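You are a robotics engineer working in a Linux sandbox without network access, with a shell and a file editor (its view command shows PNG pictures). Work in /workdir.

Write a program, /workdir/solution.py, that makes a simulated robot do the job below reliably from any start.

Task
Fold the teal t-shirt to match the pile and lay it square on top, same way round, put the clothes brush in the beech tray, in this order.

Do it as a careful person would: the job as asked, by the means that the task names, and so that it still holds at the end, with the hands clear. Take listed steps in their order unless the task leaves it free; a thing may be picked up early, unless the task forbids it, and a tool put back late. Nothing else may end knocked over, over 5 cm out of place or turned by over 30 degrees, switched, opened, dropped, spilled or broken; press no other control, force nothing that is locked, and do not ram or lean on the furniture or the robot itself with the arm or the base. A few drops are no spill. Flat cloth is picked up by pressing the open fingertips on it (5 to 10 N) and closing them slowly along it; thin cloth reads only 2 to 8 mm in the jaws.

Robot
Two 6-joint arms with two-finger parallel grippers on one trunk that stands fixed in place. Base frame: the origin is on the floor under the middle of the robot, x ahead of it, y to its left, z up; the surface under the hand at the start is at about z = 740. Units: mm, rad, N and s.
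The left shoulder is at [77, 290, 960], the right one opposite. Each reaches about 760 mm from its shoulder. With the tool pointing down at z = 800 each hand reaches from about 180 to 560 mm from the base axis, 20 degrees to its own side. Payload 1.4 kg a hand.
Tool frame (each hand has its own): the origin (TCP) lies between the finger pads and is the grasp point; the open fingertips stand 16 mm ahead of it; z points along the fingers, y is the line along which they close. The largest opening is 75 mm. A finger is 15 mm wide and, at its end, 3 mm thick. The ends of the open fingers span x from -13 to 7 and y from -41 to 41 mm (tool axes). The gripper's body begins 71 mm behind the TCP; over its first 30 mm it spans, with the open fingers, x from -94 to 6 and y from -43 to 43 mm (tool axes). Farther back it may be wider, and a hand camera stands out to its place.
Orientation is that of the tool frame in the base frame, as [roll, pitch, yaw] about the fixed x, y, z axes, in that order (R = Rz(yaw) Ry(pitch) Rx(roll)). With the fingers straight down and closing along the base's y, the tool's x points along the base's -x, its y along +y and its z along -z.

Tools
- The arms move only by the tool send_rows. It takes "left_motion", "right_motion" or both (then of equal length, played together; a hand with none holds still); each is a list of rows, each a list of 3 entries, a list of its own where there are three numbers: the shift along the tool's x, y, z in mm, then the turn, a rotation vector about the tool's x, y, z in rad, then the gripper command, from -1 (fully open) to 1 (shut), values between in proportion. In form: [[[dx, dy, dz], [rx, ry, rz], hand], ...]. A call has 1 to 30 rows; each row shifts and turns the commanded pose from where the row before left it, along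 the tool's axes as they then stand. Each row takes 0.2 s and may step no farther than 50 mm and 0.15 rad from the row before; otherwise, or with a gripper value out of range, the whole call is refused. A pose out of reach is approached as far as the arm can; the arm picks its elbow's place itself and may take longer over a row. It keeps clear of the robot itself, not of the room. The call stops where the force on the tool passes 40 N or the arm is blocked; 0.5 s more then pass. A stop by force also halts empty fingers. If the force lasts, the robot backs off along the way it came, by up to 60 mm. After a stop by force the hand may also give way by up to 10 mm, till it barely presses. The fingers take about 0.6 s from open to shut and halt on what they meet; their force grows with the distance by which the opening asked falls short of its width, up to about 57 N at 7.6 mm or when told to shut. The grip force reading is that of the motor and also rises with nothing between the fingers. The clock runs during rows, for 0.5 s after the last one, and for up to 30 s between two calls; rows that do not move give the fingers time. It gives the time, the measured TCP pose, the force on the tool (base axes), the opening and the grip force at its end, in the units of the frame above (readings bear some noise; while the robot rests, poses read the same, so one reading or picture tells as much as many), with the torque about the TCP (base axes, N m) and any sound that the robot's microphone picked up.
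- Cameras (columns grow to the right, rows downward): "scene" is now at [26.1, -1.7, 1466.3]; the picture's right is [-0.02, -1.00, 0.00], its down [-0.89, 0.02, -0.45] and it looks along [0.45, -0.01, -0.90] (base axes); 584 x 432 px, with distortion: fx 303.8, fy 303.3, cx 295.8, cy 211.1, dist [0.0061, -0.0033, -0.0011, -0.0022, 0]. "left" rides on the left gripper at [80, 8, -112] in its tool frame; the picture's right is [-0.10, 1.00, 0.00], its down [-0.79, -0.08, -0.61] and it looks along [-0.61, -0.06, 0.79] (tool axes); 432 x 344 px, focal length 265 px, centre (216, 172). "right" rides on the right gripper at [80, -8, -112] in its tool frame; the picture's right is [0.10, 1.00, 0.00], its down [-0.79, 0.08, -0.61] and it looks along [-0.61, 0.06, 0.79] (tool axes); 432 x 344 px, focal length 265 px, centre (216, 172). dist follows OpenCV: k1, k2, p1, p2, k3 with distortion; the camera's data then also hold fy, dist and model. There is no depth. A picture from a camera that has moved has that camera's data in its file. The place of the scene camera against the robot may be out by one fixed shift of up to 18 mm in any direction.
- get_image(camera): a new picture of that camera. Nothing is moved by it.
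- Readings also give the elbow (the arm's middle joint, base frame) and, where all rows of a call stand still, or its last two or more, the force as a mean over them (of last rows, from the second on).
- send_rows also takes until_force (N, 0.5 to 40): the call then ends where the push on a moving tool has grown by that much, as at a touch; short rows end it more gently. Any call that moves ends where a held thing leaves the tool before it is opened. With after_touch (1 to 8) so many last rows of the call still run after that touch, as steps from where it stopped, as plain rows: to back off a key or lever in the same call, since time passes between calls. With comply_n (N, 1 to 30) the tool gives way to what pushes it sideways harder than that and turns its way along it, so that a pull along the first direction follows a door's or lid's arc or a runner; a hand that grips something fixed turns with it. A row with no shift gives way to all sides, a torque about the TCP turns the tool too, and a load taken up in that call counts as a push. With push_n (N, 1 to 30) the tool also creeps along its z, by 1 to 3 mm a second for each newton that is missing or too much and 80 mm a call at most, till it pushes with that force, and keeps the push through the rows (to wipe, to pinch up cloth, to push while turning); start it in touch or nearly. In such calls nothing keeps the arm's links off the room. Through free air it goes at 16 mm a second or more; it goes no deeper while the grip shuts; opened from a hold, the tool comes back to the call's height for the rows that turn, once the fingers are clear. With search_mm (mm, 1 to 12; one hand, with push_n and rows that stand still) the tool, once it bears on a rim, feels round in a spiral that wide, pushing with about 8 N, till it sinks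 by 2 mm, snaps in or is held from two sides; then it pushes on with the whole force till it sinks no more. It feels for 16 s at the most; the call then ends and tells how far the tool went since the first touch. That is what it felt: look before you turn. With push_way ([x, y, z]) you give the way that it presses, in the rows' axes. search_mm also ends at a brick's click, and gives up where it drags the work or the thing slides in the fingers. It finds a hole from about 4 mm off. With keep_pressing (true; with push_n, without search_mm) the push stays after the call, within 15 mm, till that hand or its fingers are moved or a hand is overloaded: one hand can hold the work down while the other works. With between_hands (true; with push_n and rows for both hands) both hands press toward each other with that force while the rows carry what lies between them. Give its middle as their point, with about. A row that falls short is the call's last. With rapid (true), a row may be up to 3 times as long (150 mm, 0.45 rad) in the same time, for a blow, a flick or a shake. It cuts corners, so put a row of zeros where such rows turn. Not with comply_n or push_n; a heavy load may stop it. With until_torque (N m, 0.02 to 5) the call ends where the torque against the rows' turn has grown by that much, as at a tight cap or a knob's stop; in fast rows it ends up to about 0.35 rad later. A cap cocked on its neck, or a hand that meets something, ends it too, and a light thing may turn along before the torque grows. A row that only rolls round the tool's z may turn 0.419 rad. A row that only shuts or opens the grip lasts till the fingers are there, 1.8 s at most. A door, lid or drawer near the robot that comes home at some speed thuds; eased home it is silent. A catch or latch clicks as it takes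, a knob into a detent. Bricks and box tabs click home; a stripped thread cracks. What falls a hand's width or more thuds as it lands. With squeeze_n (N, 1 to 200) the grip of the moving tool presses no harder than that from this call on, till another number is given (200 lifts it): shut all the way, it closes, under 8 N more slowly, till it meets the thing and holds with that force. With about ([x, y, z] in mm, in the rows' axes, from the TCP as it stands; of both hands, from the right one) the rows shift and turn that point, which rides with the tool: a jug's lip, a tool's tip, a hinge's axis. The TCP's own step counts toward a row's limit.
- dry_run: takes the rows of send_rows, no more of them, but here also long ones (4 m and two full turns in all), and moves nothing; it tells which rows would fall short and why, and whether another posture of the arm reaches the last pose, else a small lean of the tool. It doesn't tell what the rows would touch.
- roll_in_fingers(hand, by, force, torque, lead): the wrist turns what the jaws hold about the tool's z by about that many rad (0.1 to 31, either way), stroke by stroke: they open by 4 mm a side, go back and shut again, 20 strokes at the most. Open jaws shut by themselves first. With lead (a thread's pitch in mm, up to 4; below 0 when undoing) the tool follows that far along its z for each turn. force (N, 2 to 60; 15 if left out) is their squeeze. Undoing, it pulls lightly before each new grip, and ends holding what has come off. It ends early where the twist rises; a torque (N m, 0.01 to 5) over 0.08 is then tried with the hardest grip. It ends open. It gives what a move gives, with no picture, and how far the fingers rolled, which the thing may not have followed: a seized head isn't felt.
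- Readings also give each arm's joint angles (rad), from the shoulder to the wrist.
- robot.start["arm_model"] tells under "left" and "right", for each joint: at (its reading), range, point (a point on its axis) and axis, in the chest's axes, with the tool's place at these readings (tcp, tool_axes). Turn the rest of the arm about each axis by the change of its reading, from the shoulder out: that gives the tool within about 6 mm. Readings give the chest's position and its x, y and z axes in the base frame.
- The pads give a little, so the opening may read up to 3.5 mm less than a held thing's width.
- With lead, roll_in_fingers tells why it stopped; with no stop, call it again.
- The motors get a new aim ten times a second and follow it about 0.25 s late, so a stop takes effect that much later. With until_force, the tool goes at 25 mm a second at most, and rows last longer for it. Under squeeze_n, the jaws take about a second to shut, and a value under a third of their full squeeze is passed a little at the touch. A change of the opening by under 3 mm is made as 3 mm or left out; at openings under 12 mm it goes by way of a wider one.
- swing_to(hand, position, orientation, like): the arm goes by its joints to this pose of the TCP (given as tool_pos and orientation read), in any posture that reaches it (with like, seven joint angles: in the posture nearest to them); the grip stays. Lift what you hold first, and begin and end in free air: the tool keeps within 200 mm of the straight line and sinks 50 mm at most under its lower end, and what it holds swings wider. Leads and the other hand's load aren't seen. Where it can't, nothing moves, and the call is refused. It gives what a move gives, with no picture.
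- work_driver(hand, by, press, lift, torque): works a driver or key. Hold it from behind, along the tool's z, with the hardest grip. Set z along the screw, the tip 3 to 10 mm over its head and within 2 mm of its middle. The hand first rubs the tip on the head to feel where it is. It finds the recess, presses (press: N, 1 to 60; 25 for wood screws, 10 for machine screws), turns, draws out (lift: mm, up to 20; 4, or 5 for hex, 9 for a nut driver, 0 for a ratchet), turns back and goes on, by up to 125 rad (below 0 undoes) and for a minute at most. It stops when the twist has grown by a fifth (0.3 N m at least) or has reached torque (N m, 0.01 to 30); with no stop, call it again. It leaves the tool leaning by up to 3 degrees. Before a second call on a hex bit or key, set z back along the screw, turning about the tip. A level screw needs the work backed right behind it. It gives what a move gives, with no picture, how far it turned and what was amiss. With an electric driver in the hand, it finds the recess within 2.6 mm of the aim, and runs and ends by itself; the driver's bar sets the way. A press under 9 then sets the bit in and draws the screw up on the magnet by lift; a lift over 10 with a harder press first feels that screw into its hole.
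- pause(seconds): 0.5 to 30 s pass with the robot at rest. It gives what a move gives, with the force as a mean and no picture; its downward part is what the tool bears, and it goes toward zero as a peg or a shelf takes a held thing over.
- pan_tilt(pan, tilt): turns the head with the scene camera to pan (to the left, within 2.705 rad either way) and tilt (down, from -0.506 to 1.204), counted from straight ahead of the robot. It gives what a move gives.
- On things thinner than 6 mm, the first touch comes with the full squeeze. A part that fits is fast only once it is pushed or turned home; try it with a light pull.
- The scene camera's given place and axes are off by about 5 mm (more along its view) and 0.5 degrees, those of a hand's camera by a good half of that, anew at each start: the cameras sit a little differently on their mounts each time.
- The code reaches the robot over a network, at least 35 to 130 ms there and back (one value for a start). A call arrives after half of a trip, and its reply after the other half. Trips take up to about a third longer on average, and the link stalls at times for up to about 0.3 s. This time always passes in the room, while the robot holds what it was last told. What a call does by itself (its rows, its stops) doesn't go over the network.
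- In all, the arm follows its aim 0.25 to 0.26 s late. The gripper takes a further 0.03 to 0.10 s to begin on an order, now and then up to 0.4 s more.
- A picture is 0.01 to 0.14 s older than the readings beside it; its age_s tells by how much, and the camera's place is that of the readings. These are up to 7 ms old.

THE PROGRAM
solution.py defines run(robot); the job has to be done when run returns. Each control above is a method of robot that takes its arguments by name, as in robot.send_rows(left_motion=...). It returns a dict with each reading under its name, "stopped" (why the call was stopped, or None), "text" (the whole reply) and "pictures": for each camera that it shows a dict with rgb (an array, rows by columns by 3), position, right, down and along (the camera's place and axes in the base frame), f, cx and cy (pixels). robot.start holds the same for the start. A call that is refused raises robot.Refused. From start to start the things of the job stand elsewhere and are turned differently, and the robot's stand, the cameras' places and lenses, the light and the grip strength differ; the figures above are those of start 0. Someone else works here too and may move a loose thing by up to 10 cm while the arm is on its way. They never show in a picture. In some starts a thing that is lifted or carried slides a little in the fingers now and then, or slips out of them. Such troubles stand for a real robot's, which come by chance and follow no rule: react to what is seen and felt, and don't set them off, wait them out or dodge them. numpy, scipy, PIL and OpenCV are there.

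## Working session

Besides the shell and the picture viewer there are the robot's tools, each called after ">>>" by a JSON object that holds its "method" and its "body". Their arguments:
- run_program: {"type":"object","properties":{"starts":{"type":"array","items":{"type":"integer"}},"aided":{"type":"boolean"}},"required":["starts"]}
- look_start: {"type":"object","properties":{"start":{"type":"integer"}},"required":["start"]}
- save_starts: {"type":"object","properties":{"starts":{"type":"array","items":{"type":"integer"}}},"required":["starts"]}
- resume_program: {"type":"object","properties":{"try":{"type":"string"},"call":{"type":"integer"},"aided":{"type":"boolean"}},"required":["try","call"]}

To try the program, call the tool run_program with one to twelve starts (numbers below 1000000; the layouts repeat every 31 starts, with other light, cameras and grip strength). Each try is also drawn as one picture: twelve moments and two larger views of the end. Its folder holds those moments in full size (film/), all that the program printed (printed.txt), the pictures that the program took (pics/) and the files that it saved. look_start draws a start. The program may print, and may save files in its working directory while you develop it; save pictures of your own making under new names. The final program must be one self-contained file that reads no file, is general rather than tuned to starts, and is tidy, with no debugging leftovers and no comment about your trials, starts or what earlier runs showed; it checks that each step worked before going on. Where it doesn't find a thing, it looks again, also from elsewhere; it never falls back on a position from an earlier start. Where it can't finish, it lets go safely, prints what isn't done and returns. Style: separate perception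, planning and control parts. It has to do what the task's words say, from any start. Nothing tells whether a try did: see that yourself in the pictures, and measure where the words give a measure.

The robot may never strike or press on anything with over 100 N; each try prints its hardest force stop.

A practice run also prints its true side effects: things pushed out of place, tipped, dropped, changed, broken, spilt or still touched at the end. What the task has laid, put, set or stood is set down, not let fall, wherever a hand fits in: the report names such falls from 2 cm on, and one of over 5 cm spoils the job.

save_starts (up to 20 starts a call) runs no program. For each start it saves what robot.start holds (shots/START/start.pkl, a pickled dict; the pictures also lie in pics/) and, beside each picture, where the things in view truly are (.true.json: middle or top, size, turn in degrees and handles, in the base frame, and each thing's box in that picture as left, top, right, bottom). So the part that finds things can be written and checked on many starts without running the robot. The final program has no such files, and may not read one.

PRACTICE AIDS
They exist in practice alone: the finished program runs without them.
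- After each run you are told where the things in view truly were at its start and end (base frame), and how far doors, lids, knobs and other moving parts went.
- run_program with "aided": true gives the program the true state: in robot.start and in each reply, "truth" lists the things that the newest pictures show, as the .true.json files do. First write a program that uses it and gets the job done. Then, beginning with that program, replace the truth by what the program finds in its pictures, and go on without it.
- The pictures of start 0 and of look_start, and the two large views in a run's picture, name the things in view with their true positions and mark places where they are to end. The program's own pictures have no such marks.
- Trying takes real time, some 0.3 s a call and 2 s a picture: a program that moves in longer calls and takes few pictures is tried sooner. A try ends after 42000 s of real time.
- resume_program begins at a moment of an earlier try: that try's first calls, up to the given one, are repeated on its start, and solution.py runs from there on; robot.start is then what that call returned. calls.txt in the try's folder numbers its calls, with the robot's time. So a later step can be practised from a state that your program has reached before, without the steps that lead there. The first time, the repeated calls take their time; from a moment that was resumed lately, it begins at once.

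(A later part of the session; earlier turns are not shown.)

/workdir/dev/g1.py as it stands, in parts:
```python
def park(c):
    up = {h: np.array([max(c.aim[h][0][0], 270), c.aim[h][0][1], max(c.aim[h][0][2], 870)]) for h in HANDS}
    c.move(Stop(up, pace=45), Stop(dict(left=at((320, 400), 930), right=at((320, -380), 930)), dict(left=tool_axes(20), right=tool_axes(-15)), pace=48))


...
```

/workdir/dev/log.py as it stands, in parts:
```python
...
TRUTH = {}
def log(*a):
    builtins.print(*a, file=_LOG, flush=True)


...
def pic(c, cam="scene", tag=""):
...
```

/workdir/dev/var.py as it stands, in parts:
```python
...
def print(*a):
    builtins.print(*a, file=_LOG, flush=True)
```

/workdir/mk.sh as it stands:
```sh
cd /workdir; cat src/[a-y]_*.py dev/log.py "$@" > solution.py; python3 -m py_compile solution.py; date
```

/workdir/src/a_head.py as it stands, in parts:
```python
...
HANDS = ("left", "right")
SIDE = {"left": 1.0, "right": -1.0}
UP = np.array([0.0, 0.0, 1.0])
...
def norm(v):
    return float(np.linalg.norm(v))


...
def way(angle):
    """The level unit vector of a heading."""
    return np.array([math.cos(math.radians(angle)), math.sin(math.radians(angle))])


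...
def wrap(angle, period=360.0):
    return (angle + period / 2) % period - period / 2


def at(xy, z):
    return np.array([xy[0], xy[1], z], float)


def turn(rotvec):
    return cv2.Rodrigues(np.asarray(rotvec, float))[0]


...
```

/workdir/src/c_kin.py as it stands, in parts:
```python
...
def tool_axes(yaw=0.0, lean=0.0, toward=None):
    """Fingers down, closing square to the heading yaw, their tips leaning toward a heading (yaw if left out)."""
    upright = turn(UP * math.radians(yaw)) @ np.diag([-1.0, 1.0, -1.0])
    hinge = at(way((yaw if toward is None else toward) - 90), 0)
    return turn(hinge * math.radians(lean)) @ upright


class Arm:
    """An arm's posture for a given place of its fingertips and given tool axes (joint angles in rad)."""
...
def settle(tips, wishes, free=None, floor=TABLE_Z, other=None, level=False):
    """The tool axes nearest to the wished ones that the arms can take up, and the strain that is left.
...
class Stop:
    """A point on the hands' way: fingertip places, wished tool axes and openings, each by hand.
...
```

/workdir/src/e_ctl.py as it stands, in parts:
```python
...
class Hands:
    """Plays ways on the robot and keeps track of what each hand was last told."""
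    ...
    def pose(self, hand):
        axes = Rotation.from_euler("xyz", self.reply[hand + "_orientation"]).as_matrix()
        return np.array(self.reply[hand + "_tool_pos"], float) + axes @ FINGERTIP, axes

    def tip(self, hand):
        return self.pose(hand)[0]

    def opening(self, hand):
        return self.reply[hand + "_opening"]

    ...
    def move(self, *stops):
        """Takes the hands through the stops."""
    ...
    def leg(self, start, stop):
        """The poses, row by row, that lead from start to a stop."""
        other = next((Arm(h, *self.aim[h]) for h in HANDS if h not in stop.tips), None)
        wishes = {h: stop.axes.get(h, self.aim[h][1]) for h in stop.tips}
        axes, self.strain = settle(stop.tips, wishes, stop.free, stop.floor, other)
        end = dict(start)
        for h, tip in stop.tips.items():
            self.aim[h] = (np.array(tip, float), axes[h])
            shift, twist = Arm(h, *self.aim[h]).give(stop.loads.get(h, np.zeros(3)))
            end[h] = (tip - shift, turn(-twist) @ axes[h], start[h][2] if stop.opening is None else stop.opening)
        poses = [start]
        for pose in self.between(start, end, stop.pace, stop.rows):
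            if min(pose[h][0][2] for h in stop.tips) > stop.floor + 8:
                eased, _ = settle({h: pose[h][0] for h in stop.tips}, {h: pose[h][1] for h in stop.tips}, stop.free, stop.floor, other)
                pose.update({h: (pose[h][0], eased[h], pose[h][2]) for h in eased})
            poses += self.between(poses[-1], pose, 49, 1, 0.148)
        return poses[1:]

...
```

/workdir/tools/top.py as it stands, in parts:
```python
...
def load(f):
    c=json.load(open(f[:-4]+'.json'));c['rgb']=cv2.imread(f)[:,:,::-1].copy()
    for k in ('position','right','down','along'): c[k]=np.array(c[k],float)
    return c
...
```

```bash
cd /workdir && grep -A3 -E "clamp|truth pile" runs/021_start0/log.txt | cut -c1-170 | head -150; ls runs/021_start0 runs/021_start0/pics runs/021_start0/film
```

```text
   truth pile [306.0, -395.0, 771.0] -1.0
   truth pile [303.0, -392.0, 750.0] -3.0
#17 push t=57.5 wall=228 
    r tip=[ 298. -545.  759.] err=[ 2. -1.  3.] rot=1 z=[-0.01 -0.24 -0.97] y=[ 1.   -0.06  0.01] F=[-0.  0.  0.] op=74.8 gf=0
#18 push t=61.2 wall=233 
--
   truth pile [312.0, -261.0, 771.0] 1.0
   truth pile [309.0, -268.0, 750.0] -1.0
#22 clamp t=71.7 wall=241 
    l tip=[ 311. -124.  764.] err=[ 2. -1.  8.] rot=1 z=[ 0.01 -0.58 -0.81] y=[1.   0.01 0.01] F=[1. 0. 2.] op=0.0 gf=41
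    r tip=[ 317. -395.  759.] err=[ 3. -2.  3.] rot=1 z=[ 0.01  0.08 -1.  ] y=[-0.01  1.    0.08] F=[-1.  1.  1.] op=0.0 gf=44
#23 clamp t=73.9 wall=244 
    l tip=[ 312. -159.  767.] err=[ 1.  6. -1.] rot=1 z=[ 0.01 -0.61 -0.79] y=[ 1.   -0.02  0.02] F=[-0.  1.  0.] op=0.0 gf=40
    r tip=[ 311. -368.  754.] err=[ 1. -9. -2.] rot=2 z=[-0.02  0.1  -1.  ] y=[-0.01  1.    0.1 ] F=[ 1. -2. -0.] op=0.0 gf=43
#24 clamp t=78.5 wall=251 
    l tip=[ 218. -167.  764.] err=[-12.   2.   3.] rot=2 z=[-0.1  -0.58 -0.81] y=[ 0.99 -0.04 -0.1 ] F=[-3.  3.  2.] op=0.0 gf=41
    r tip=[ 426. -191.  759.] err=[17. -4.  5.] rot=4 z=[-0.1  -0.01 -0.99] y=[-0.99  0.1   0.1 ] F=[-1. -3.  1.] op=0.0 gf=44
#25 clamp t=81.2 wall=254 
    l tip=[ 187. -162.  855.] err=[ 2.  1. -5.] rot=1 z=[-0.1  -0.58 -0.81] y=[ 0.99 -0.04 -0.1 ] F=[ 2. -4. -2.] op=0.0 gf=41
    r tip=[ 454. -188.  852.] err=[-1. -1. -8.] rot=1 z=[-0.1  -0.   -0.99] y=[-0.99  0.09  0.1 ] F=[-0.  1. -0.] op=0.0 gf=44
#26 clamp>park t=85.7 wall=256 
    l tip=[317. 400. 929.] err=[-3. -0. -1.] rot=1 z=[ 0.   -0.01 -1.  ] y=[-0.34  0.94 -0.01] F=[-4. -1. -1.] op=0.0 gf=40
    r tip=[ 323. -380.  927.] err=[ 3. -0. -3.] rot=0 z=[-0.  0. -1.] y=[0.25 0.97 0.  ] F=[ 1. -1.  0.] op=0.0 gf=44
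#27 pic scene turned
--
   truth pile [311.0, -237.0, 750.0] 27.0
   truth pile [319.0, -186.0, 771.0] 75.0
NOTE strip 83.3 [332.  -13.5] 184 221
#28 grab>pinch t=89.8 wall=262 
    l tip=[270. 216. 769.] err=[-2.  1. -1.] rot=0 z=[-0.12 -0.07 -0.99] y=[ 0.04  1.   -0.07] F=[-3.  0.  2.] op=42.2 gf=0
--
   truth pile [299.0, -243.0, 771.0] 63.0
   truth pile [311.0, -240.0, 750.0] 26.0
#35 clamp t=117.3 wall=419 
    l tip=[ 177. -183.  762.] err=[-1. -1.  6.] rot=1 z=[-0.43 -0.7  -0.57] y=[ 0.9  -0.26 -0.35] F=[-1.  2.  2.] op=0.0 gf=11
    r tip=[ 422. -304.  760.] err=[ 5. -1.  4.] rot=1 z=[-0.06  0.04 -1.  ] y=[-0.89  0.46  0.07] F=[-2. -1.  2.] op=0.0 gf=21
#36 clamp t=119.8 wall=444 
    l tip=[ 196. -188.  753.] err=[-22.  12. -12.] rot=6 z=[-0.26 -0.72 -0.65] y=[ 0.96 -0.13 -0.24] F=[-3.  4.  1.] op=0.0 gf=11
    r tip=[ 410. -299.  756.] err=[ 34. -11.   3.] rot=7 z=[-0.03  0.02 -1.  ] y=[-0.89  0.45  0.04] F=[ 3. -2.  2.] op=0.0 gf=21
#37 clamp t=123.4 wall=480 
    l tip=[ 305. -151.  766.] err=[-2. 12. -3.] rot=2 z=[ 0.01 -0.59 -0.8 ] y=[ 1.   -0.01  0.01] F=[-3.  5.  2.] op=0.0 gf=11
    r tip=[ 320. -364.  761.] err=[18. -5.  4.] rot=4 z=[ 0.05  0.12 -0.99] y=[-0.01  0.99  0.12] F=[4. 0. 4.] op=0.0 gf=22
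#38 clamp t=125.6 wall=498 
    l tip=[ 304. -117.  849.] err=[ -2.   2. -11.] rot=1 z=[-0.01 -0.56 -0.83] y=[ 1.    0.   -0.01] F=[ 0. -0. -2.] op=0.0 gf=12
    r tip=[ 304. -392.  855.] err=[-2.  3. -5.] rot=1 z=[-0.01  0.1  -0.99] y=[0.01 0.99 0.1 ] F=[ 1.  1. -2.] op=0.0 gf=22
#39 clamp>park t=129.9 wall=500 
    l tip=[319. 399. 929.] err=[-1. -1. -1.] rot=0 z=[ 0.01 -0.   -1.  ] y=[-0.34  0.94 -0.  ] F=[-2. -1. -2.] op=0.0 gf=11
    r tip=[ 318. -380.  925.] err=[-2.  0. -5.] rot=1 z=[-0.01  0.01 -1.  ] y=[0.26 0.97 0.01] F=[ 2. -1. -2.] op=0.0 gf=22
#40 pic scene back
--
   truth pile [291.0, -259.0, 771.0] 8.0
   truth pile [286.0, -275.0, 750.0] -13.0
#41 push t=135.2 wall=504 
    r tip=[ 293. -106.  758.] err=[2. 3. 2.] rot=1 z=[ 0.   -0.12 -0.99] y=[-1.    0.01 -0.01] F=[0. 1. 1.] op=75.1 gf=0
#42 push t=138.6 wall=534 
--
   truth pile [293.0, -392.0, 771.0] 3.0
   truth pile [285.0, -397.0, 750.0] -11.0
runs/021_start0:
calls.txt
film
film.png
log.txt
pics
printed.txt
solution.py

runs/021_start0/film:
00_0s.png
01_16s.png
02_38s.png
03_53s.png
04_61s.png
05_66s.png
06_86s.png
07_94s.png
08_107s.png
09_117s.png
10_139s.png
11_145s.png

runs/021_start0/pics:
000_left.json
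000_left.png
000_right.json
000_right.png
000_scene.json
000_scene.png
023_scene.json
023_scene.png
030_scene.json
030_scene.png
039_scene.json
039_scene.png
049_scene.json
049_scene.png
057_scene.json
057_scene.png
063_scene.json
063_scene.png
```

```bash
cd /workdir; for s in 0 31 62 93; do echo == $s; grep -E "NOTE|pic scene|truth pile" runs/021_start$s/log.txt | tr '\n' ' ' | cut -c1-900; echo; done; sed -n 18,32p runs/021_start31/calls.txt | cut -c1-150; cat tools/raw.py tools/fake.py
```

```text
== 0
#16 pic scene strip    truth pile [306.0, -395.0, 771.0] -1.0    truth pile [303.0, -392.0, 750.0] -3.0 #21 pic scene pushed    truth pile [312.0, -261.0, 771.0] 1.0    truth pile [309.0, -268.0, 750.0] -1.0 #27 pic scene turned    truth pile [311.0, -237.0, 750.0] 27.0    truth pile [319.0, -186.0, 771.0] 75.0 NOTE strip 83.3 [332.  -13.5] 184 221 #34 pic scene laid    truth pile [299.0, -243.0, 771.0] 63.0    truth pile [311.0, -240.0, 750.0] 26.0 #40 pic scene back    truth pile [291.0, -259.0, 771.0] 8.0    truth pile [286.0, -275.0, 750.0] -13.0 #45 pic scene end    truth pile [293.0, -392.0, 771.0] 3.0    truth pile [285.0, -397.0, 750.0] -11.0 

== 31
#16 pic scene strip    truth pile [306.0, -395.0, 771.0] -1.0    truth pile [303.0, -392.0, 750.0] -3.0 #21 pic scene pushed    truth pile [311.0, -260.0, 771.0] 2.0    truth pile [309.0, -267.0, 750.0] 0.0 #27 pic scene turned    truth pile [320.0, -247.0, 750.0] 20.0    truth pile [340.0, -187.0, 771.0] 74.0 NOTE strip 80.0 [370.5 -45. ] 199 213 #34 pic scene laid    truth pile [322.0, -241.0, 771.0] 75.0    truth pile [320.0, -248.0, 750.0] 20.0 #40 pic scene back    truth pile [304.0, -254.0, 771.0] 6.0    truth pile [296.0, -259.0, 750.0] -12.0 #45 pic scene end    truth pile [303.0, -396.0, 771.0] 7.0    truth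 pile [293.0, -393.0, 750.0] -7.0 

== 62
#16 pic scene strip    truth pile [306.0, -395.0, 771.0] -1.0    truth pile [303.0, -392.0, 750.0] -3.0 #21 pic scene pushed    truth pile [311.0, -261.0, 771.0] 2.0    truth pile [309.0, -269.0, 750.0] 0.0 #27 pic scene turned    truth pile [324.0, -262.0, 750.0] 10.0    truth pile [381.0, -200.0, 771.0] 78.0 NOTE strip 87.2 [388. -41.] 191 212 #34 pic scene laid    truth pile [371.0, -262.0, 771.0] 73.0    truth pile [324.0, -262.0, 750.0] 10.0 #40 pic scene back    truth pile [317.0, -251.0, 771.0] 9.0    truth pile [263.0, -213.0, 750.0] -33.0 #45 pic scene end    truth pile [288.0, -408.0, 774.0] 15.0    truth pile [226.0, -373.0, 750.0] -24.0 

== 93
#16 pic scene strip    truth pile [306.0, -395.0, 771.0] -1.0    truth pile [303.0, -392.0, 750.0] -3.0 #21 pic scene pushed    truth pile [311.0, -259.0, 771.0] 2.0    truth pile [309.0, -267.0, 750.0] 0.0 #27 pic scene turned    truth pile [320.0, -260.0, 750.0] 19.0    truth pile [345.0, -193.0, 771.0] 87.0 NOTE strip 92.2 [342. -36.] 190 210 #34 pic scene laid    truth pile [320.0, -260.0, 750.0] 19.0    truth pile [346.0, -233.0, 771.0] 87.0 #40 pic scene back    truth pile [316.0, -252.0, 771.0] 9.0    truth pile [269.0, -236.0, 750.0] -30.0 #45 pic scene end    truth pile [280.0, -386.0, 771.0] -4.0    truth pile [238.0, -350.0, 750.0] -39.0 

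18 59.9 s send_rows
19 61.7 s send_rows
20 64.9 s send_rows
21 64.9 s get_image
22 70.3 s send_rows
23 72.5 s send_rows
24 76.5 s send_rows
25 78.7 s send_rows
26 83.1 s send_rows
27 83.2 s get_image
28 87.0 s send_rows
29 91.6 s send_rows
30 99.3 s send_rows
31 105.2 s send_rows
32 108.8 s send_rows
"""raw.py RUN tag:x0,x1,y0,y1[,z] ... : rectified crops of the scene pictures logged with these tags, one row per tag"""
import sys,glob,re,cv2,numpy as np
sys.path.insert(0,'/workdir/tools')
from top import *
import argparse
a=argparse.ArgumentParser();a.add_argument('run');a.add_argument('t',nargs='+');a.add_argument('-k',type=int,nargs='*');a.add_argument('-w',type=int,default=320);a.add_argument('-c',type=int,default=0);a=a.parse_args()
D=[d for d in sorted(glob.glob(f'/workdir/runs/{a.run}_*'),key=lambda d:[int(x) for x in re.findall(r'\d+',d)]) if not a.k or int(re.findall(r'\d+',d)[1]) in a.k]
rows=[]
for t in a.t:
    tag,b=t.split(':');b=[float(x) for x in b.split(',')];ims=[];lab=[]
    for d in D:
        tags=[(l.split()+[''])[3] for l in open(d+'/log.txt') if re.match(r'#\d+ pic scene',l)]
        F=sorted(glob.glob(d+'/pics/*scene.png'))[-len(tags):]
        I=[i for i,x in enumerate(tags) if x==tag] or [-1]
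        ims.append(top(load(F[I[-1]]),*b[:4],a.w/(b[3]-b[2]),(b+[748])[4]));lab.append(re.findall(r'\d+',d)[1]+' '+tags[I[-1]])
    rows.append(mont(ims,a.c or len(D),lab))
w=min(r.shape[1] for r in rows)
cv2.imwrite('/workdir/v/a.png',np.vstack([r[:,:w] for r in rows]))
"""Runs solution.py on a kinematic stand-in, to catch slips of the pen and poses out of reach."""
import sys,pickle,numpy as np,importlib.util
from scipy.spatial.transform import Rotation as Rot
sp=importlib.util.spec_from_file_location('solution','/workdir/solution.py');S=importlib.util.module_from_spec(sp);sys.modules['solution']=S;sp.loader.exec_module(S)
def margin(a): return min((516.2-a.stretch)/100,2.059-a.lift,3.054-a.bend,1.536-abs(a.nod),1.536-abs(a.sway),2.059-abs(a.roll))
class Fake:
    class Refused(Exception):pass
    def __init__(s,k):
        s.start=pickle.load(open(f'/workdir/shots/{k}/start.pkl','rb'));s.d=dict(s.start);s.n=0
    def send_rows(s,**a):
        s.d=dict(s.d);A={};s.n+=1
        n=len(a.get('left_motion',a.get('right_motion')))
        for h in('left','right'):
            p=np.array(s.d[h+'_tool_pos']);R=Rot.from_euler('xyz',s.d[h+'_orientation']).as_matrix()
            if h+'_motion' not in a: A[h]=[S.Arm(h,p+R@S.FINGERTIP,R)]*n;continue
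            rows=a[h+'_motion'];assert len(rows)<=30
            A[h]=[]
            for d,r,g in rows:
                k=3 if a.get('rapid') else 1
                assert np.linalg.norm(d)<=50*k and np.linalg.norm(r)<=.15*k and abs(g)<=1,(d,r,g)
                p=p+R@d;R=R@Rot.from_rotvec(r).as_matrix();A[h].append(S.Arm(h,p+R@S.FINGERTIP,R))
            w=min(A[h],key=margin)
            if margin(w)<0: print('   !! OUT OF REACH call',S._N[0]+1,h,round(margin(w),2),w.tip.round(),np.round([w.stretch,w.bend,w.nod,w.sway,w.roll],2))
            w=max(A[h],key=lambda a:a.strain(700)[6:].max());b=w.strain(700)[6:].max()*120
            if b>8: print('   !! PLATE call',S._N[0]+1,h,round(b),w.tip.round())
            s.d[h+'_tool_pos']=p;s.d[h+'_orientation']=Rot.from_matrix(R).as_euler('xyz');s.d[h+'_opening']=max(3,(1-g)*37.5);s.d[h+'_grasp_force']=57*(g>.99)
        g=[l.gaps_to(r).min() for l,r in zip(A['left'],A['right'])];i=int(np.argmin(g))
        if g[i]<15: print('   !! GAP call',S._N[0]+1,round(g[i]),A['left'][i].tip.round(),A['right'][i].tip.round())
        s.d['time_s']=round(s.d['time_s']+.2*n+.6,1)
        return s.d
    def get_image(s,camera): return dict(s.d,truth=[dict(name="teal t-shirt",centre=[400,0,745],own_corners=[[675,200,742]]*4,neck=[380,20,745],top_z=0,lies_open=0,corners=getattr(S,'FAKE',[[470,275,742],[470,-195,742],[255,-195,742],[255,275,742]]))])
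    def pan_tilt(s,**k): return s.d
    def pause(s,**k): return s.d
if __name__=='__main__':
    for k in sys.argv[1:]: S.run(Fake(int(k)))
```

```bash
cd /workdir && cat > dev/g5.py <<'EOF'


from dataclasses import replace


def skim(c, *groups):
    trim = {h: 0.0 for h in HANDS}
    for stops in groups:
        c.move(*[replace(s, tips={h: p + trim[h] * UP for h, p in s.tips.items()}) for s in stops])
        for h, p in stops[-1].tips.items():
            trim[h] = float(np.clip(trim[h] + 0.8 * (p[2] - c.tip(h)[2]), -12, 10))


def push(c, a, b, yaw=0, z=752):
    side = np.sign(b[1] - a[1])
    n = way(yaw + 90 * side)
    S = lambda xy, z, lean, **k: Stop({"right": at(xy, z)}, {"right": tool_axes(yaw - 90 * side, lean, yaw + 90 * side)}, 75, **k)
    l0, l1 = (-14, 2) if side > 0 else (8, 8)
    skim(c, [S(a - 150 * n, 870, l0, pace=48), S(a - 150 * n, 780, l0, pace=30), S(a - 150 * n, z + 2, l0, pace=8)],
         [S(a - 115 * n, z, l1, pace=10), S(a - 70 * n, z, 7, pace=12)], [S(b - 112 * n, z, 7, pace=14)])
    c.move(S(b - 145 * n, 762, 7, pace=15), S(b - 150 * n, 860, 3, pace=40))


def clamp(c, poses, force=4, z=751, bite=5, e=0, opening=75):
    sense = np.sign(poses[-1][2] - poses[0][2])

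    def S(pose, gap, z, f=0, **k):
        xy, psi = np.array(pose[:2]), pose[2]
        n = way(psi + 90)
        W = dict(left=tool_axes(-90, 20 + psi / 8), right=tool_axes(psi - 90, 5, psi + 90))
        tips = {h: at(xy + SIDE[h] * ((107.5 + gap + np.abs(at(n, 0) @ W[h]) @ [10, 3, 0]) * n - sense * e * way(psi)), z) for h in HANDS}
        W.update(settle({"left": tips["left"]}, W, at(n, 0), other=Arm("right", tips["right"], W["right"]))[0])
        return Stop(tips, W, dict(left=0, right=opening), loads={h: SIDE[h] * f * at(n, 0) for h in HANDS}, **k)

    a, b = poses[0], poses[-1]
    P = np.array(poses, float)
    s = np.r_[0, np.cumsum(np.linalg.norm(np.diff(P, axis=0) * [1, 1, 2], axis=1))]
    Q = PchipInterpolator(s, P)(np.linspace(0, s[-1], int(s[-1] / 12) + 2)[1:])
    skim(c, [S(a, 22, 850, pace=48), S(a, 22, 780, pace=30), S(a, 22, z + 2, pace=8)], [S(a, 0, z, pace=8), S(a, -bite, z, force, pace=6)],
         *[[S(q, -bite, z, force, pace=30) for q in part] for part in np.array_split(Q, 4)])
    c.move(S(b, 0, z + 2, pace=8), S(b, 18, 760, pace=10), S(b, 25, 860, pace=35))
    park(c)


def pile_pose():
    t = TRUTH["folded teal t-shirt"]
    return np.array([*t["centre"][:2], wrap(t["yaw"] + 90)])
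EOF
cat > dev/e16.py <<'EOF'


def run(robot):
    c = Hands(robot)
    cx, psi = 345, 80
    work, u = np.array([cx, -175.]), way(psi)
    try:
        TRUTH["folded teal t-shirt"] = dict(centre=[312, -255], yaw=-90)
        pic(c, tag="pushed")
        clamp(c, [pile_pose(), (*(work - 40 * u - (10, 0)), psi - 15), (*work, psi)])
        TRUTH["folded teal t-shirt"] = dict(centre=work, yaw=psi - 90)
        pic(c, tag="turned")
        clamp(c, [pile_pose(), (330, -200, 45), (306, -260, 0)])
        TRUTH["folded teal t-shirt"] = dict(centre=[306, -260], yaw=-90)
        pic(c, tag="back")
    except Trouble:
        pic(c, tag="abort")
EOF
python3 - <<'EOF'
import re
s=open('/workdir/src/e_ctl.py').read()
s=s.replace("""            end[h] = (tip - shift, turn(-twist) @ axes[h], start[h][2] if stop.opening is None else stop.opening)
""","""            opening = stop.opening[h] if isinstance(stop.opening, dict) else stop.opening
            end[h] = (tip - shift, turn(-twist) @ axes[h], start[h][2] if opening is None else opening)
""")
open('/workdir/src/e_ctl.py','w').write(s)
EOF
sh mk.sh dev/g1.py dev/g2.py dev/g3.py dev/g4.py dev/g5.py dev/e16.py; python3 tools/fake.py 0 | grep -E "!!|Error|back"
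```

```text
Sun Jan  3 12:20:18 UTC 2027
#19 pic scene back
```

>>> {"method": "resume_program", "body": {"try": "021_start31", "call": 21, "aided": true}}

```text
start 31: the program ran to its end; ended at 106 s after 19 calls; force stops 0; side effects: tee pile was pushed out of place; picture: runs/022_start31/film.png
truly, at the start (base frame, mm): teal t-shirt middle [384.0, 37.0, 747.0], its own corners (two of the hem, then the upper outer ends) [[220.0, 198.0, 742.0], [202.0, -86.0, 742.0], [418.0, -202.0, 743.0], [496.0, 262.0, 743.0]], the middle of its top edge [573.0, 9.0, 746.0], 67% lying open; clothes brush middle [303.0, 333.0, 756.0], turned 114.0 degrees; tee tray top [519.0, -367.0, 745.0], turned -95.0 degrees; folded teal t-shirt middle [306.0, -395.0, 771.0], turned -91.0 degrees; folded teal t-shirt middle [303.0, -392.0, 750.0], turned -93.0 degrees; beech tray middle [519.0, -367.0, 752.0], turned -95.0 degrees
truly, at the end (base frame, mm): teal t-shirt middle [414.0, 203.0, 747.0], its own corners (two of the hem, then the upper outer ends) [[340.0, -34.0, 742.0], [419.0, -66.0, 742.0], [380.0, 327.0, 741.0], [481.0, 342.0, 745.0]], the middle of its top edge [460.0, 413.0, 742.0], 54% lying open; clothes brush middle [258.0, 560.0, 756.0], turned 114.0 degrees; tee tray top [519.0, -367.0, 745.0], turned -95.0 degrees; folded teal t-shirt middle [305.0, -259.0, 771.0], turned -85.0 degrees; folded teal t-shirt middle [284.0, -253.0, 750.0], turned -88.0 degrees; wheel knob middle [420.0, 530.0, 749.0], turned -90.0 degrees; beech tray middle [519.0, -367.0, 752.0], turned -95.0 degrees; yellow slider middle [422.0, 602.0, 757.0], turned -102.0 degrees; red slider middle [422.0, 685.0, 757.0], turned -82.0 degrees; blue slider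 middle [422.0, 768.0, 757.0], turned -85.0 degrees; treat wheel middle [520.0, 730.0, 749.0], turned -90.0 degrees
```

```bash
cd /workdir && cat runs/022_start31/log.txt | sed -e 's/z=\[[^]]*\] y=\[[^]]*\]//' | cut -c1-130
```

```text
#1 pic scene pushed
   truth c [414, 203, 747] own [[340, -34, 742], [419, -66, 742], [380, 327, 741], [481, 342, 745]] neck [460, 413, 742] top 768.0
   truth pile [311.0, -260.0, 771.0] 2.0
   truth pile [309.0, -267.0, 750.0] 0.0
#2 clamp>skim t=70.4 wall=257 
    l tip=[ 303. -124.  765.] err=[-3. -3. 12.] rot=1  F=[-0.  1.  2.] op=0.0 gf=41
    r tip=[ 317. -404.  758.] err=[ 1. -4.  5.] rot=1  F=[-1.  1.  2.] op=74.8 gf=0
#3 clamp>skim t=73.0 wall=260 
    l tip=[ 303. -155.  755.] err=[-6. 15.  3.] rot=3  F=[-2.  9.  7.] op=0.0 gf=41
    r tip=[ 319. -376.  748.] err=[ 10. -17.   1.] rot=4  F=[ 1. -4.  1.] op=74.8 gf=0
#4 clamp>skim t=74.3 wall=263 
    l tip=[ 276. -158.  752.] err=[ 3. 14.  1.] rot=3  F=[ 3. -0.  2.] op=0.0 gf=42
    r tip=[ 376. -360.  755.] err=[ 24. -23.   6.] rot=7  F=[-2. -4.  3.] op=74.8 gf=0
#5 clamp>skim t=75.7 wall=266 
    l tip=[ 256. -165.  752.] err=[ 2. 13.  2.] rot=3  F=[ 0. -0. -0.] op=0.0 gf=41
    r tip=[ 416. -323.  759.] err=[ 29. -25.  14.] rot=8  F=[-1. -5.  8.] op=74.8 gf=0
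#6 clamp>skim t=77.0 wall=269 
    l tip=[ 241. -173.  752.] err=[-8.  5.  4.] rot=2  F=[0. 0. 1.] op=0.0 gf=41
    r tip=[ 442. -277.  761.] err=[ 30. -27.  23.] rot=8  F=[-1. -8. 11.] op=74.2 gf=0
#7 clamp>skim t=78.4 wall=271 
    l tip=[ 239. -170.  752.] err=[-21.  -8.   6.] rot=3  F=[-0. -3.  1.] op=0.0 gf=41
    r tip=[ 458. -200.  745.] err=[24. -7.  8.] rot=6  F=[ 0. -1.  2.] op=74.8 gf=0
#8 clamp t=81.2 wall=275 
    l tip=[ 202. -146.  857.] err=[-9.  5. -3.] rot=1  F=[-1.  1. -2.] op=0.0 gf=41
    r tip=[ 484. -200.  854.] err=[-1. -0. -6.] rot=1  F=[7. 1. 0.] op=74.8 gf=0
#9 clamp>park t=85.7 wall=277 
    l tip=[322. 397. 936.] err=[ 2. -3.  6.] rot=1  F=[-2. -0. -1.] op=0.0 gf=42
    r tip=[ 325. -378.  929.] err=[ 5.  2. -1.] rot=1  F=[ 4. -2.  0.] op=74.8 gf=0
#10 pic scene turned
   truth c [414, 203, 747] own [[340, -34, 742], [419, -66, 742], [380, 327, 741], [481, 342, 745]] neck [460, 413, 742] top 768.0
   truth pile [336.0, -206.0, 771.0] 76.0
   truth pile [322.0, -225.0, 750.0] 56.0
#11 clamp>skim t=91.3 wall=281 
    l tip=[ 199. -175.  762.] err=[-6. -2.  9.] rot=1  F=[-1.  0.  2.] op=0.0 gf=42
    r tip=[ 473. -242.  758.] err=[ 2. -2.  5.] rot=1  F=[-2. -1.  1.] op=74.8 gf=0
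#12 clamp>skim t=93.6 wall=284 
    l tip=[ 225. -179.  753.] err=[-28.   7.   2.] rot=4  F=[-4.  2.  1.] op=0.0 gf=41
    r tip=[ 448. -234.  742.] err=[24. -4. -3.] rot=5  F=[ 3. -1.  0.] op=74.8 gf=0
#13 clamp>skim t=95.0 wall=286 
    l tip=[ 235. -150.  752.] err=[-27.  -2.  -1.] rot=4  F=[-1. -3. -1.] op=0.0 gf=41
    r tip=[ 427. -264.  748.] err=[24. -5. -5.] rot=5  F=[ 6. -0. -1.] op=74.8 gf=1
#14 clamp>skim t=96.4 wall=289 
    l tip=[ 256. -121.  750.] err=[-23.   8.  -3.] rot=4  F=[-2.  3.  1.] op=0.0 gf=41
    r tip=[ 387. -300.  751.] err=[ 16. -12.  -5.] rot=4  F=[ 4. -2. -2.] op=74.8 gf=0
#15 clamp>skim t=97.7 wall=292 
    l tip=[ 280. -125.  753.] err=[-17.  18.  -0.] rot=4  F=[-2.  3.  2.] op=0.0 gf=41
    r tip=[ 340. -339.  754.] err=[  8. -12.  -3.] rot=3  F=[ 3. -2. -2.] op=74.8 gf=0
#16 clamp>skim t=98.9 wall=294 
    l tip=[ 296. -149.  754.] err=[-11.  21.   4.] rot=4  F=[-4.  8.  1.] op=0.0 gf=41
    r tip=[ 308. -370.  752.] err=[  8. -11.  -2.] rot=3  F=[ 2. -1.  0.] op=74.8 gf=0
#17 clamp t=101.3 wall=297 
    l tip=[ 297. -116.  854.] err=[-9.  2. -6.] rot=1  F=[-0. -0. -2.] op=0.0 gf=41
    r tip=[ 305. -401.  857.] err=[-1.  1. -3.] rot=1  F=[ 2. -0. -1.] op=74.8 gf=0
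#18 clamp>park t=105.4 wall=299 
    l tip=[319. 399. 935.] err=[-1. -1.  5.] rot=1  F=[-3. -1. -2.] op=0.0 gf=41
    r tip=[ 320. -381.  926.] err=[-0. -1. -4.] rot=1  F=[ 0.  0. -1.] op=74.8 gf=0
#19 pic scene back
   truth c [414, 203, 747] own [[340, -34, 742], [419, -66, 742], [380, 327, 741], [481, 342, 745]] neck [460, 413, 742] top 768.0
   truth pile [305.0, -259.0, 771.0] 5.0
   truth pile [284.0, -253.0, 750.0] 2.0
```

```bash
cd /workdir && sed -n 5,24p runs/022_start31/log.txt | cut -c1-150; ls runs/022_start31/film
```

```text
#2 clamp>skim t=70.4 wall=257 
    l tip=[ 303. -124.  765.] err=[-3. -3. 12.] rot=1 z=[ 0.01 -0.35 -0.94] y=[ 1.   -0.01  0.01] F=[-0.  1.  2.] op=0.0 gf=41
    r tip=[ 317. -404.  758.] err=[ 1. -4.  5.] rot=1 z=[-0.    0.07 -1.  ] y=[ 1.    0.05 -0.  ] F=[-1.  1.  2.] op=74.8 gf=0
#3 clamp>skim t=73.0 wall=260 
    l tip=[ 303. -155.  755.] err=[-6. 15.  3.] rot=3 z=[ 0.01 -0.37 -0.93] y=[ 1.   -0.02  0.02] F=[-2.  9.  7.] op=0.0 gf=41
    r tip=[ 319. -376.  748.] err=[ 10. -17.   1.] rot=4 z=[ 0.    0.07 -1.  ] y=[1.   0.03 0.  ] F=[ 1. -4.  1.] op=74.8 gf=0
#4 clamp>skim t=74.3 wall=263 
    l tip=[ 276. -158.  752.] err=[ 3. 14.  1.] rot=3 z=[ 0.05 -0.42 -0.91] y=[1.   0.   0.05] F=[ 3. -0.  2.] op=0.0 gf=42
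    r tip=[ 376. -360.  755.] err=[ 24. -23.   6.] rot=7 z=[-0.    0.05 -1.  ] y=[0.89 0.45 0.02] F=[-2. -4.  3.] op=74.8 gf=0
#5 clamp>skim t=75.7 wall=266 
    l tip=[ 256. -165.  752.] err=[ 2. 13.  2.] rot=3 z=[ 0.07 -0.45 -0.89] y=[1.   0.02 0.07] F=[ 0. -0. -0.] op=0.0 gf=41
    r tip=[ 416. -323.  759.] err=[ 29. -25.  14.] rot=8 z=[-0.03  0.01 -1.  ] y=[ 0.67  0.74 -0.01] F=[-1. -5.  8.] op=74.8 gf=0
#6 clamp>skim t=77.0 wall=269 
    l tip=[ 241. -173.  752.] err=[-8.  5.  4.] rot=2 z=[ 0.04 -0.49 -0.87] y=[1.   0.   0.05] F=[0. 0. 1.] op=0.0 gf=41
    r tip=[ 442. -277.  761.] err=[ 30. -27.  23.] rot=8 z=[-0.05 -0.03 -1.  ] y=[ 0.4   0.91 -0.04] F=[-1. -8. 11.] op=74.2 gf=0
#7 clamp>skim t=78.4 wall=271 
    l tip=[ 239. -170.  752.] err=[-21.  -8.   6.] rot=3 z=[ 0.02 -0.54 -0.84] y=[ 1.   -0.01  0.03] F=[-0. -3.  1.] op=0.0 gf=41
    r tip=[ 458. -200.  745.] err=[24. -7.  8.] rot=6 z=[-0.07 -0.01 -1.  ] y=[ 0.18  0.98 -0.02] F=[ 0. -1.  2.] op=74.8 gf=0
#8 clamp t=81.2 wall=275 
    l tip=[ 202. -146.  857.] err=[-9.  5. -3.] rot=1 z=[-0.01 -0.49 -0.87] y=[ 1.   -0.02 -0.  ] F=[-1.  1. -2.] op=0.0 gf=41
00_0s.png
01_16s.png
02_23s.png
03_37s.png
04_52s.png
05_65s.png
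06_65s.png
07_76s.png
08_86s.png
09_96s.png
10_105s.png
11_106s.png
```

View /workdir/runs/022_start31/film.png

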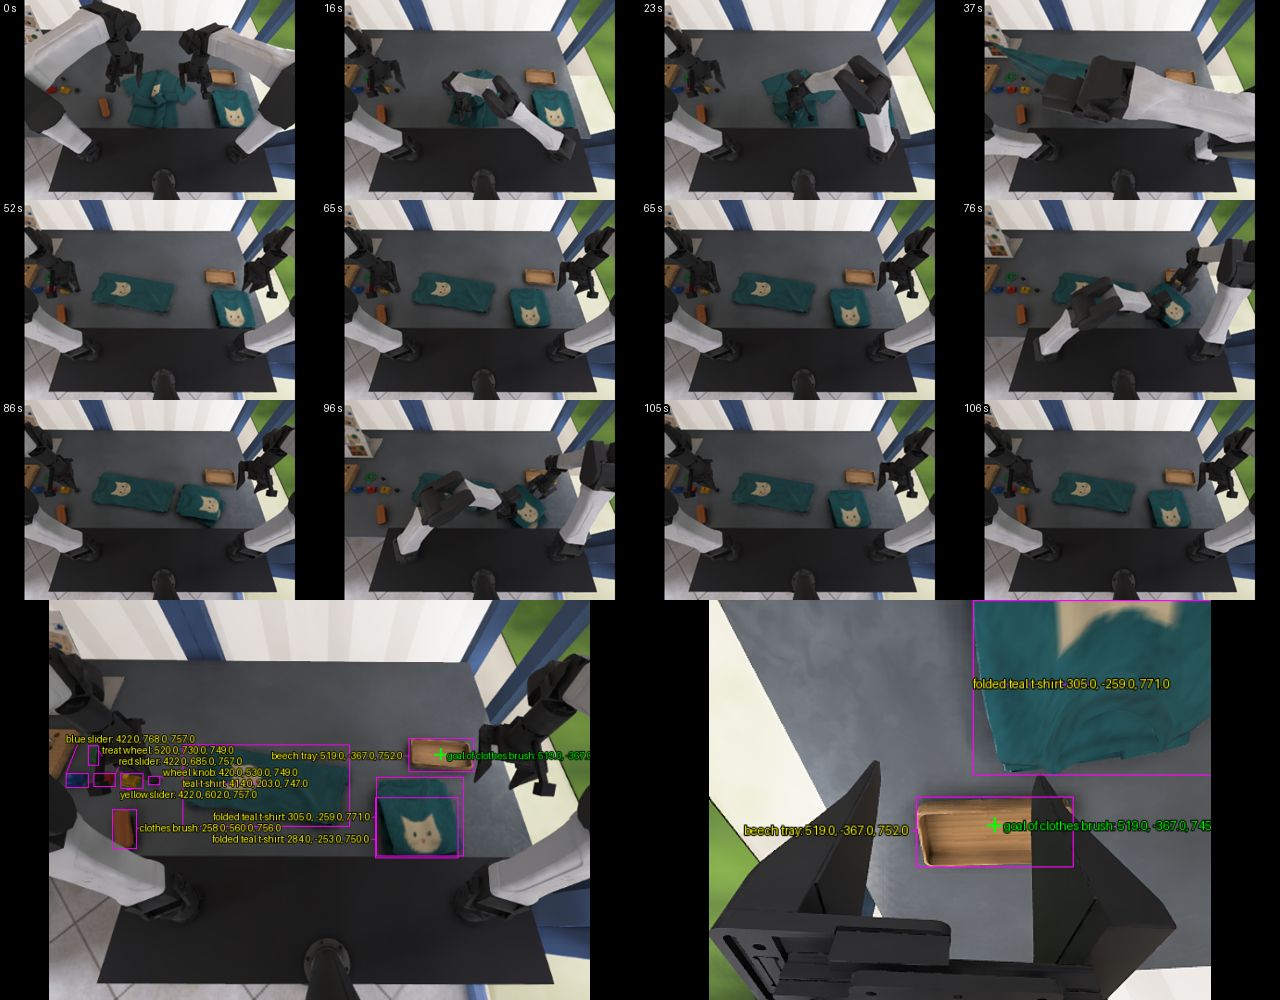

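```bash
cd /workdir && sed -i 's/def clamp(c, poses, force=4, z=751, bite=5, e=0, opening=75):/def clamp(c, poses, force=3, z=749, bite=3, e=25, opening=75, lean=20):/; s/right=tool_axes(psi - 90, 5, psi + 90))/right=tool_axes(psi - 90, lean, psi + 90))/' dev/g5.py && cat > tools/lg.sh <<'EOF'
#!/bin/sh
# lg.sh RUNDIR [pattern] : compact log
grep -v "truth c" $1/log.txt | sed -e 's/ y=\[[^]]*\]//; s/ gf=.*//; s/ wall=[0-9]*//; s/\. / /g; s/\.\]/]/g; s/  */ /g' | awk '/^#/{printf "\n"} {printf "%s", $0}' | grep -v ">park" | grep -E "${2:-.}" | cut -c1-260
EOF
sh mk.sh dev/g1.py dev/g2.py dev/g3.py dev/g4.py dev/g5.py dev/e16.py; python3 tools/fake.py 0 | grep -E "!!|Error|back"
```

```text
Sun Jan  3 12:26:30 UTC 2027
#19 pic scene back
```

>>> {"method": "resume_program", "body": {"try": "021_start31", "call": 21, "aided": true}}

```text
start 31: the program ran to its end; ended at 106 s after 19 calls; force stops 0; side effects: tee pile was pushed out of place; picture: runs/023_start31/film.png
truly, at the start (base frame, mm): teal t-shirt middle [384.0, 37.0, 747.0], its own corners (two of the hem, then the upper outer ends) [[220.0, 198.0, 742.0], [202.0, -86.0, 742.0], [418.0, -202.0, 743.0], [496.0, 262.0, 743.0]], the middle of its top edge [573.0, 9.0, 746.0], 67% lying open; clothes brush middle [303.0, 333.0, 756.0], turned 114.0 degrees; tee tray top [519.0, -367.0, 745.0], turned -95.0 degrees; folded teal t-shirt middle [306.0, -395.0, 771.0], turned -91.0 degrees; folded teal t-shirt middle [303.0, -392.0, 750.0], turned -93.0 degrees; beech tray middle [519.0, -367.0, 752.0], turned -95.0 degrees
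truly, at the end (base frame, mm): teal t-shirt middle [414.0, 203.0, 747.0], its own corners (two of the hem, then the upper outer ends) [[340.0, -34.0, 742.0], [419.0, -66.0, 742.0], [380.0, 327.0, 741.0], [481.0, 342.0, 745.0]], the middle of its top edge [460.0, 413.0, 742.0], 54% lying open; clothes brush middle [258.0, 560.0, 756.0], turned 114.0 degrees; tee tray top [519.0, -367.0, 745.0], turned -95.0 degrees; folded teal t-shirt middle [310.0, -259.0, 771.0], turned -87.0 degrees; folded teal t-shirt middle [297.0, -252.0, 750.0], turned -86.0 degrees; wheel knob middle [420.0, 530.0, 749.0], turned -90.0 degrees; beech tray middle [519.0, -367.0, 752.0], turned -95.0 degrees; yellow slider middle [422.0, 602.0, 757.0], turned -102.0 degrees; stop peg middle [495.0, 630.0, 755.0], turned -90.0 degrees; red slider middle [422.0, 685.0, 757.0], turned -82.0 degrees; blue slider middle [422.0, 768.0, 757.0], turned -85.0 degrees; treat wheel middle [520.0, 730.0, 749.0], turned -90.0 degrees
```

```bash
cd /workdir && sh tools/lg.sh runs/023_start31
```

```text
#1 pic scene pushed truth pile [311.0, -260.0, 771.0] 2.0 truth pile [309.0, -267.0, 750.0] 0.0
#2 clamp>skim t=70.5  l tip=[ 279 -124 762] err=[-3 -2 11] rot=1 z=[ 0.01 -0.35 -0.94] F=[-1 2 2] op=0.0 r tip=[ 342 -402 755] err=[ 1 -4 4] rot=2 z=[-0.02 0.32 -0.95] F=[-0 0 2] op=74.8
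#3 clamp>skim t=72.7  l tip=[ 279 -156 753] err=[-5 7 5] rot=1 z=[ 0.01 -0.38 -0.93] F=[-1 4 0] op=0.0 r tip=[ 336 -372 744] err=[ 1 -9 -4] rot=2 z=[-0.03 0.34 -0.94] F=[ 1 -2 -0] op=74.8
#4 clamp>skim t=74.0  l tip=[ 254 -169 752] err=[7 9 6] rot=2 z=[ 0.05 -0.42 -0.91] F=[ 2 -1 1] op=0.0 r tip=[ 393 -343 755] err=[ 12 -11 4] rot=3 z=[-0.15 0.3 -0.94] F=[-1 -2 4] op=74.8
#5 clamp>skim t=75.4  l tip=[ 231 -183 753] err=[-0 8 7] rot=2 z=[ 0.03 -0.48 -0.88] F=[ 1 -1 2] op=0.0 r tip=[ 429 -288 759] err=[18 -5 13] rot=4 z=[-0.23 0.24 -0.94] F=[ 2 -4 6] op=75.1
#6 clamp>skim t=76.8  l tip=[ 223 -193 753] err=[-10 5 9] rot=2 z=[-0.01 -0.52 -0.85] F=[-1 2 1] op=0.0 r tip=[ 438 -245 756] err=[ 7 -16 18] rot=3 z=[-0.34 0.1 -0.93] F=[-3 -5 7] op=75.1
#7 clamp>skim t=78.1  l tip=[ 228 -197 755] err=[-22 -13 12] rot=4 z=[-0.01 -0.69 -0.72] F=[-1 -4 2] op=0.0 r tip=[ 449 -187 757] err=[ 1 -19 19] rot=3 z=[-0.35 0.01 -0.94] F=[-4 -4 5] op=75.1
#8 clamp t=80.8  l tip=[ 200 -175 859] err=[-6 1 -1] rot=1 z=[-0.08 -0.69 -0.72] F=[ 2 -4 -1] op=0.0 r tip=[ 486 -175 853] err=[-3 -0 -7] rot=1 z=[-0.12 0.11 -0.99] F=[-2 -1 -1] op=74.8
#10 pic scene turned truth pile [331.0, -218.0, 750.0] 58.0 truth pile [338.0, -193.0, 771.0] 80.0
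#11 clamp>skim t=90.9  l tip=[ 204 -145 758] err=[-7 -0 7] rot=1 z=[-0.12 -0.51 -0.85] F=[-2 3 2] op=0.0 r tip=[ 471 -244 761] err=[ 0 -2 10] rot=1 z=[-0.29 0.05 -0.95] F=[ 1 -1 2] op=74.8
#12 clamp>skim t=93.1  l tip=[ 239 -151 754] err=[-12 3 5] rot=1 z=[ 0.03 -0.51 -0.86] F=[-1 1 1] op=0.0 r tip=[ 454 -239 755] err=[21 -4 12] rot=5 z=[-0.31 0.07 -0.95] F=[ 5 -1 4] op=74.8
#13 clamp>skim t=94.5  l tip=[ 250 -131 750] err=[-18 -6 3] rot=3 z=[ 0 -0.5 -0.86] F=[-1 -1 0] op=0.0 r tip=[ 426 -262 751] err=[23 11 13] rot=6 z=[-0.25 0.26 -0.93] F=[7 1 6] op=75.1
#14 clamp>skim t=95.9  l tip=[ 273 -106 750] err=[-18 7 3] rot=3 z=[-0.01 -0.44 -0.9 ] F=[-2 3 0] op=0.0 r tip=[ 384 -301 744] err=[20 2 6] rot=4 z=[-0.17 0.32 -0.93] F=[4 1 3] op=74.5
#15 clamp>skim t=97.5  l tip=[ 299 -114 752] err=[-15 12 5] rot=3 z=[-0.01 -0.39 -0.92] F=[-3 3 2] op=0.0 r tip=[ 330 -340 743] err=[11 -7 0] rot=2 z=[-0.1 0.34 -0.93] F=[ 1 -2 0] op=74.8
#16 clamp>skim t=98.8  l tip=[ 323 -147 754] err=[-9 16 9] rot=3 z=[-0.01 -0.34 -0.94] F=[-3 7 4] op=0.0 r tip=[ 280 -372 744] err=[ 4 -9 -4] rot=2 z=[-0.02 0.34 -0.94] F=[ 2 -2 -2] op=74.8
#17 clamp t=101.2  l tip=[ 323 -117 854] err=[-8 1 -6] rot=1 z=[-0.01 -0.33 -0.95] F=[-0 -0 -2] op=0.0 r tip=[ 281 -401 858] err=[-0 1 -2] rot=1 z=[-0.01 0.34 -0.94] F=[ 1 -0 -2] op=74.8
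#19 pic scene back truth pile [310.0, -259.0, 771.0] 3.0 truth pile [297.0, -252.0, 750.0] 4.0
```

```bash
cd /workdir && for d in runs/019_*; do echo $d; sh tools/lg.sh $d "push|truth pile"; done; python3 - <<'EOF'
import json,glob
f=glob.glob('/workdir/shots/0/pics/*scene.true.json')[0]
T=json.load(open(f))
for t in (T if isinstance(T,list) else T['things']):
    if 'fold' in t['name'] or 'tray' in t['name'] or 'brush' in t['name']: print(t)
EOF
```

```text
runs/019_start0
#14 push t=45.4  r tip=[ 312 -546 755] err=[ 6 -1 3] rot=1 z=[ 0.01 -0.24 -0.97] F=[-0 -0 2] op=74.5
#15 push t=49.6  r tip=[ 332 -327 753] err=[ 6 -11 2] rot=2 z=[ 0.02 0.14 -0.99] F=[ 0 -4 2] op=74.8
#16 push t=51.4  r tip=[ 326 -349 876] err=[ 0 1 -4] rot=1 z=[-0.01 0.1 -0.99] F=[ 0 -1 -2] op=74.5
#18 pic scene pushedNOTE fold at 171
runs/019_start31
#14 push t=44.1  r tip=[ 311 -546 756] err=[ 5 -1 4] rot=1 z=[ 0.01 -0.24 -0.97] F=[-0 -1 0] op=74.8
#15 push t=48.3  r tip=[ 333 -328 752] err=[ 7 -12 1] rot=2 z=[ 0.01 0.14 -0.99] F=[ 2 -4 2] op=74.8
#16 push t=50.1  r tip=[ 324 -349 876] err=[-2 1 -4] rot=1 z=[-0.01 0.1 -0.99] F=[-1 0 -1] op=74.8
#18 pic scene pushedNOTE fold at 180
runs/019_start62
#14 push t=44.1  r tip=[ 309 -546 756] err=[ 3 -1 4] rot=1 z=[ 0.01 -0.24 -0.97] F=[0 0 1] op=74.5
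#15 push t=48.3  r tip=[ 333 -327 752] err=[ 7 -11 1] rot=2 z=[ 0.01 0.14 -0.99] F=[ 4 -4 2] op=74.5
#16 push t=50.0  r tip=[ 325 -349 876] err=[-1 1 -4] rot=1 z=[-0.01 0.1 -1 ] F=[ 0 0 -2] op=74.5
#18 pic scene pushedNOTE fold at 165
#30 push t=92.4  r tip=[326 -45 756] err=[0 5 4] rot=1 z=[-0 -0.16 -0.99] F=[-1 1 1] op=75.1
#31 push t=96.6  r tip=[ 310 -271 746] err=[ 4 8 -5] rot=1 z=[-0.01 -0.15 -0.99] F=[ 2 2 -3] op=75.1
#32 push t=98.3  r tip=[ 304 -244 874] err=[-2 1 -6] rot=1 z=[-0.01 -0.1 -0.99] F=[ 0 0 -1] op=75.1
{'name': 'clothes brush', 'centre': [303.0, 333.0, 756.0], 'size': [40.0, 120.0, 32.0], 'yaw': 114.0, 'tilt': 0, 'foot_top_z': [740.0, 772.0], 'box': [143, 215, 170, 260]}
{'name': 'tee tray', 'top': [519.0, -367.0, 745.0], 'size': [180.0, 90.0], 'yaw': -95.0}
{'name': 'folded teal t-shirt', 'centre': [306.0, -395.0, 771.0], 'size': [215.0, 244.0, 21.0], 'yaw': -91.0, 'tilt': 0, 'foot_top_z': [761.0, 781.0], 'box': [404, 189, 504, 278]}
{'name': 'folded teal t-shirt', 'centre': [303.0, -392.0, 750.0], 'size': [215.0, 244.0, 21.0], 'yaw': -93.0, 'tilt': 0, 'foot_top_z': [738.0, 762.0], 'box': [401, 195, 488, 280]}
```

```bash
cd /workdir && sed -i 's/force=3, z=749, bite=3, e=25, opening=75, lean=20/force=5, z=744, bite=2, e=30, opening=75, lean=14/; s/S(a, 22, z + 2, pace=8)\], \[S(a, 0, z, pace=8)/S(a, 22, z + 2, pace=8)], [S(a, 20, z, pace=4), S(a, 0, z, pace=8)/' dev/g5.py && python3 - <<'EOF'
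s=open('/workdir/dev/g5.py').read()
s=s.replace("return Stop(tips, W, dict(left=0, right=opening), loads","return Stop(tips, W, dict(left=0, right=opening), floor=745, loads")
open('/workdir/dev/g5.py','w').write(s)
EOF
sh mk.sh dev/g1.py dev/g2.py dev/g3.py dev/g4.py dev/g5.py dev/e16.py; python3 tools/fake.py 0 | grep -E "!!|Error|back"
```

```text
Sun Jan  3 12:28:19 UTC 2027
#19 pic scene back
```

>>> {"method": "resume_program", "body": {"try": "021_start31", "call": 21, "aided": true}}

```text
start 31: the program ran to its end; ended at 107 s after 19 calls; force stops 0; side effects: tee pile was pushed out of place; picture: runs/024_start31/film.png
truly, at the start (base frame, mm): teal t-shirt middle [384.0, 37.0, 747.0], its own corners (two of the hem, then the upper outer ends) [[220.0, 198.0, 742.0], [202.0, -86.0, 742.0], [418.0, -202.0, 743.0], [496.0, 262.0, 743.0]], the middle of its top edge [573.0, 9.0, 746.0], 67% lying open; clothes brush middle [303.0, 333.0, 756.0], turned 114.0 degrees; tee tray top [519.0, -367.0, 745.0], turned -95.0 degrees; folded teal t-shirt middle [306.0, -395.0, 771.0], turned -91.0 degrees; folded teal t-shirt middle [303.0, -392.0, 750.0], turned -93.0 degrees; beech tray middle [519.0, -367.0, 752.0], turned -95.0 degrees
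truly, at the end (base frame, mm): teal t-shirt middle [414.0, 203.0, 747.0], its own corners (two of the hem, then the upper outer ends) [[340.0, -34.0, 742.0], [419.0, -66.0, 742.0], [380.0, 327.0, 741.0], [481.0, 342.0, 745.0]], the middle of its top edge [460.0, 413.0, 742.0], 54% lying open; clothes brush middle [258.0, 560.0, 756.0], turned 114.0 degrees; tee tray top [534.0, -345.0, 745.0], turned -105.0 degrees; folded teal t-shirt middle [312.0, -260.0, 771.0], turned -88.0 degrees; folded teal t-shirt middle [322.0, -249.0, 750.0], turned -83.0 degrees; wheel knob middle [420.0, 530.0, 749.0], turned -90.0 degrees; beech tray middle [534.0, -345.0, 752.0], turned -105.0 degrees; yellow slider middle [422.0, 602.0, 757.0], turned -102.0 degrees; stop peg middle [495.0, 630.0, 755.0], turned -90.0 degrees; red slider middle [422.0, 685.0, 757.0], turned -82.0 degrees; blue slider middle [422.0, 768.0, 757.0], turned -85.0 degrees; treat wheel middle [520.0, 730.0, 749.0], turned -90.0 degrees
```

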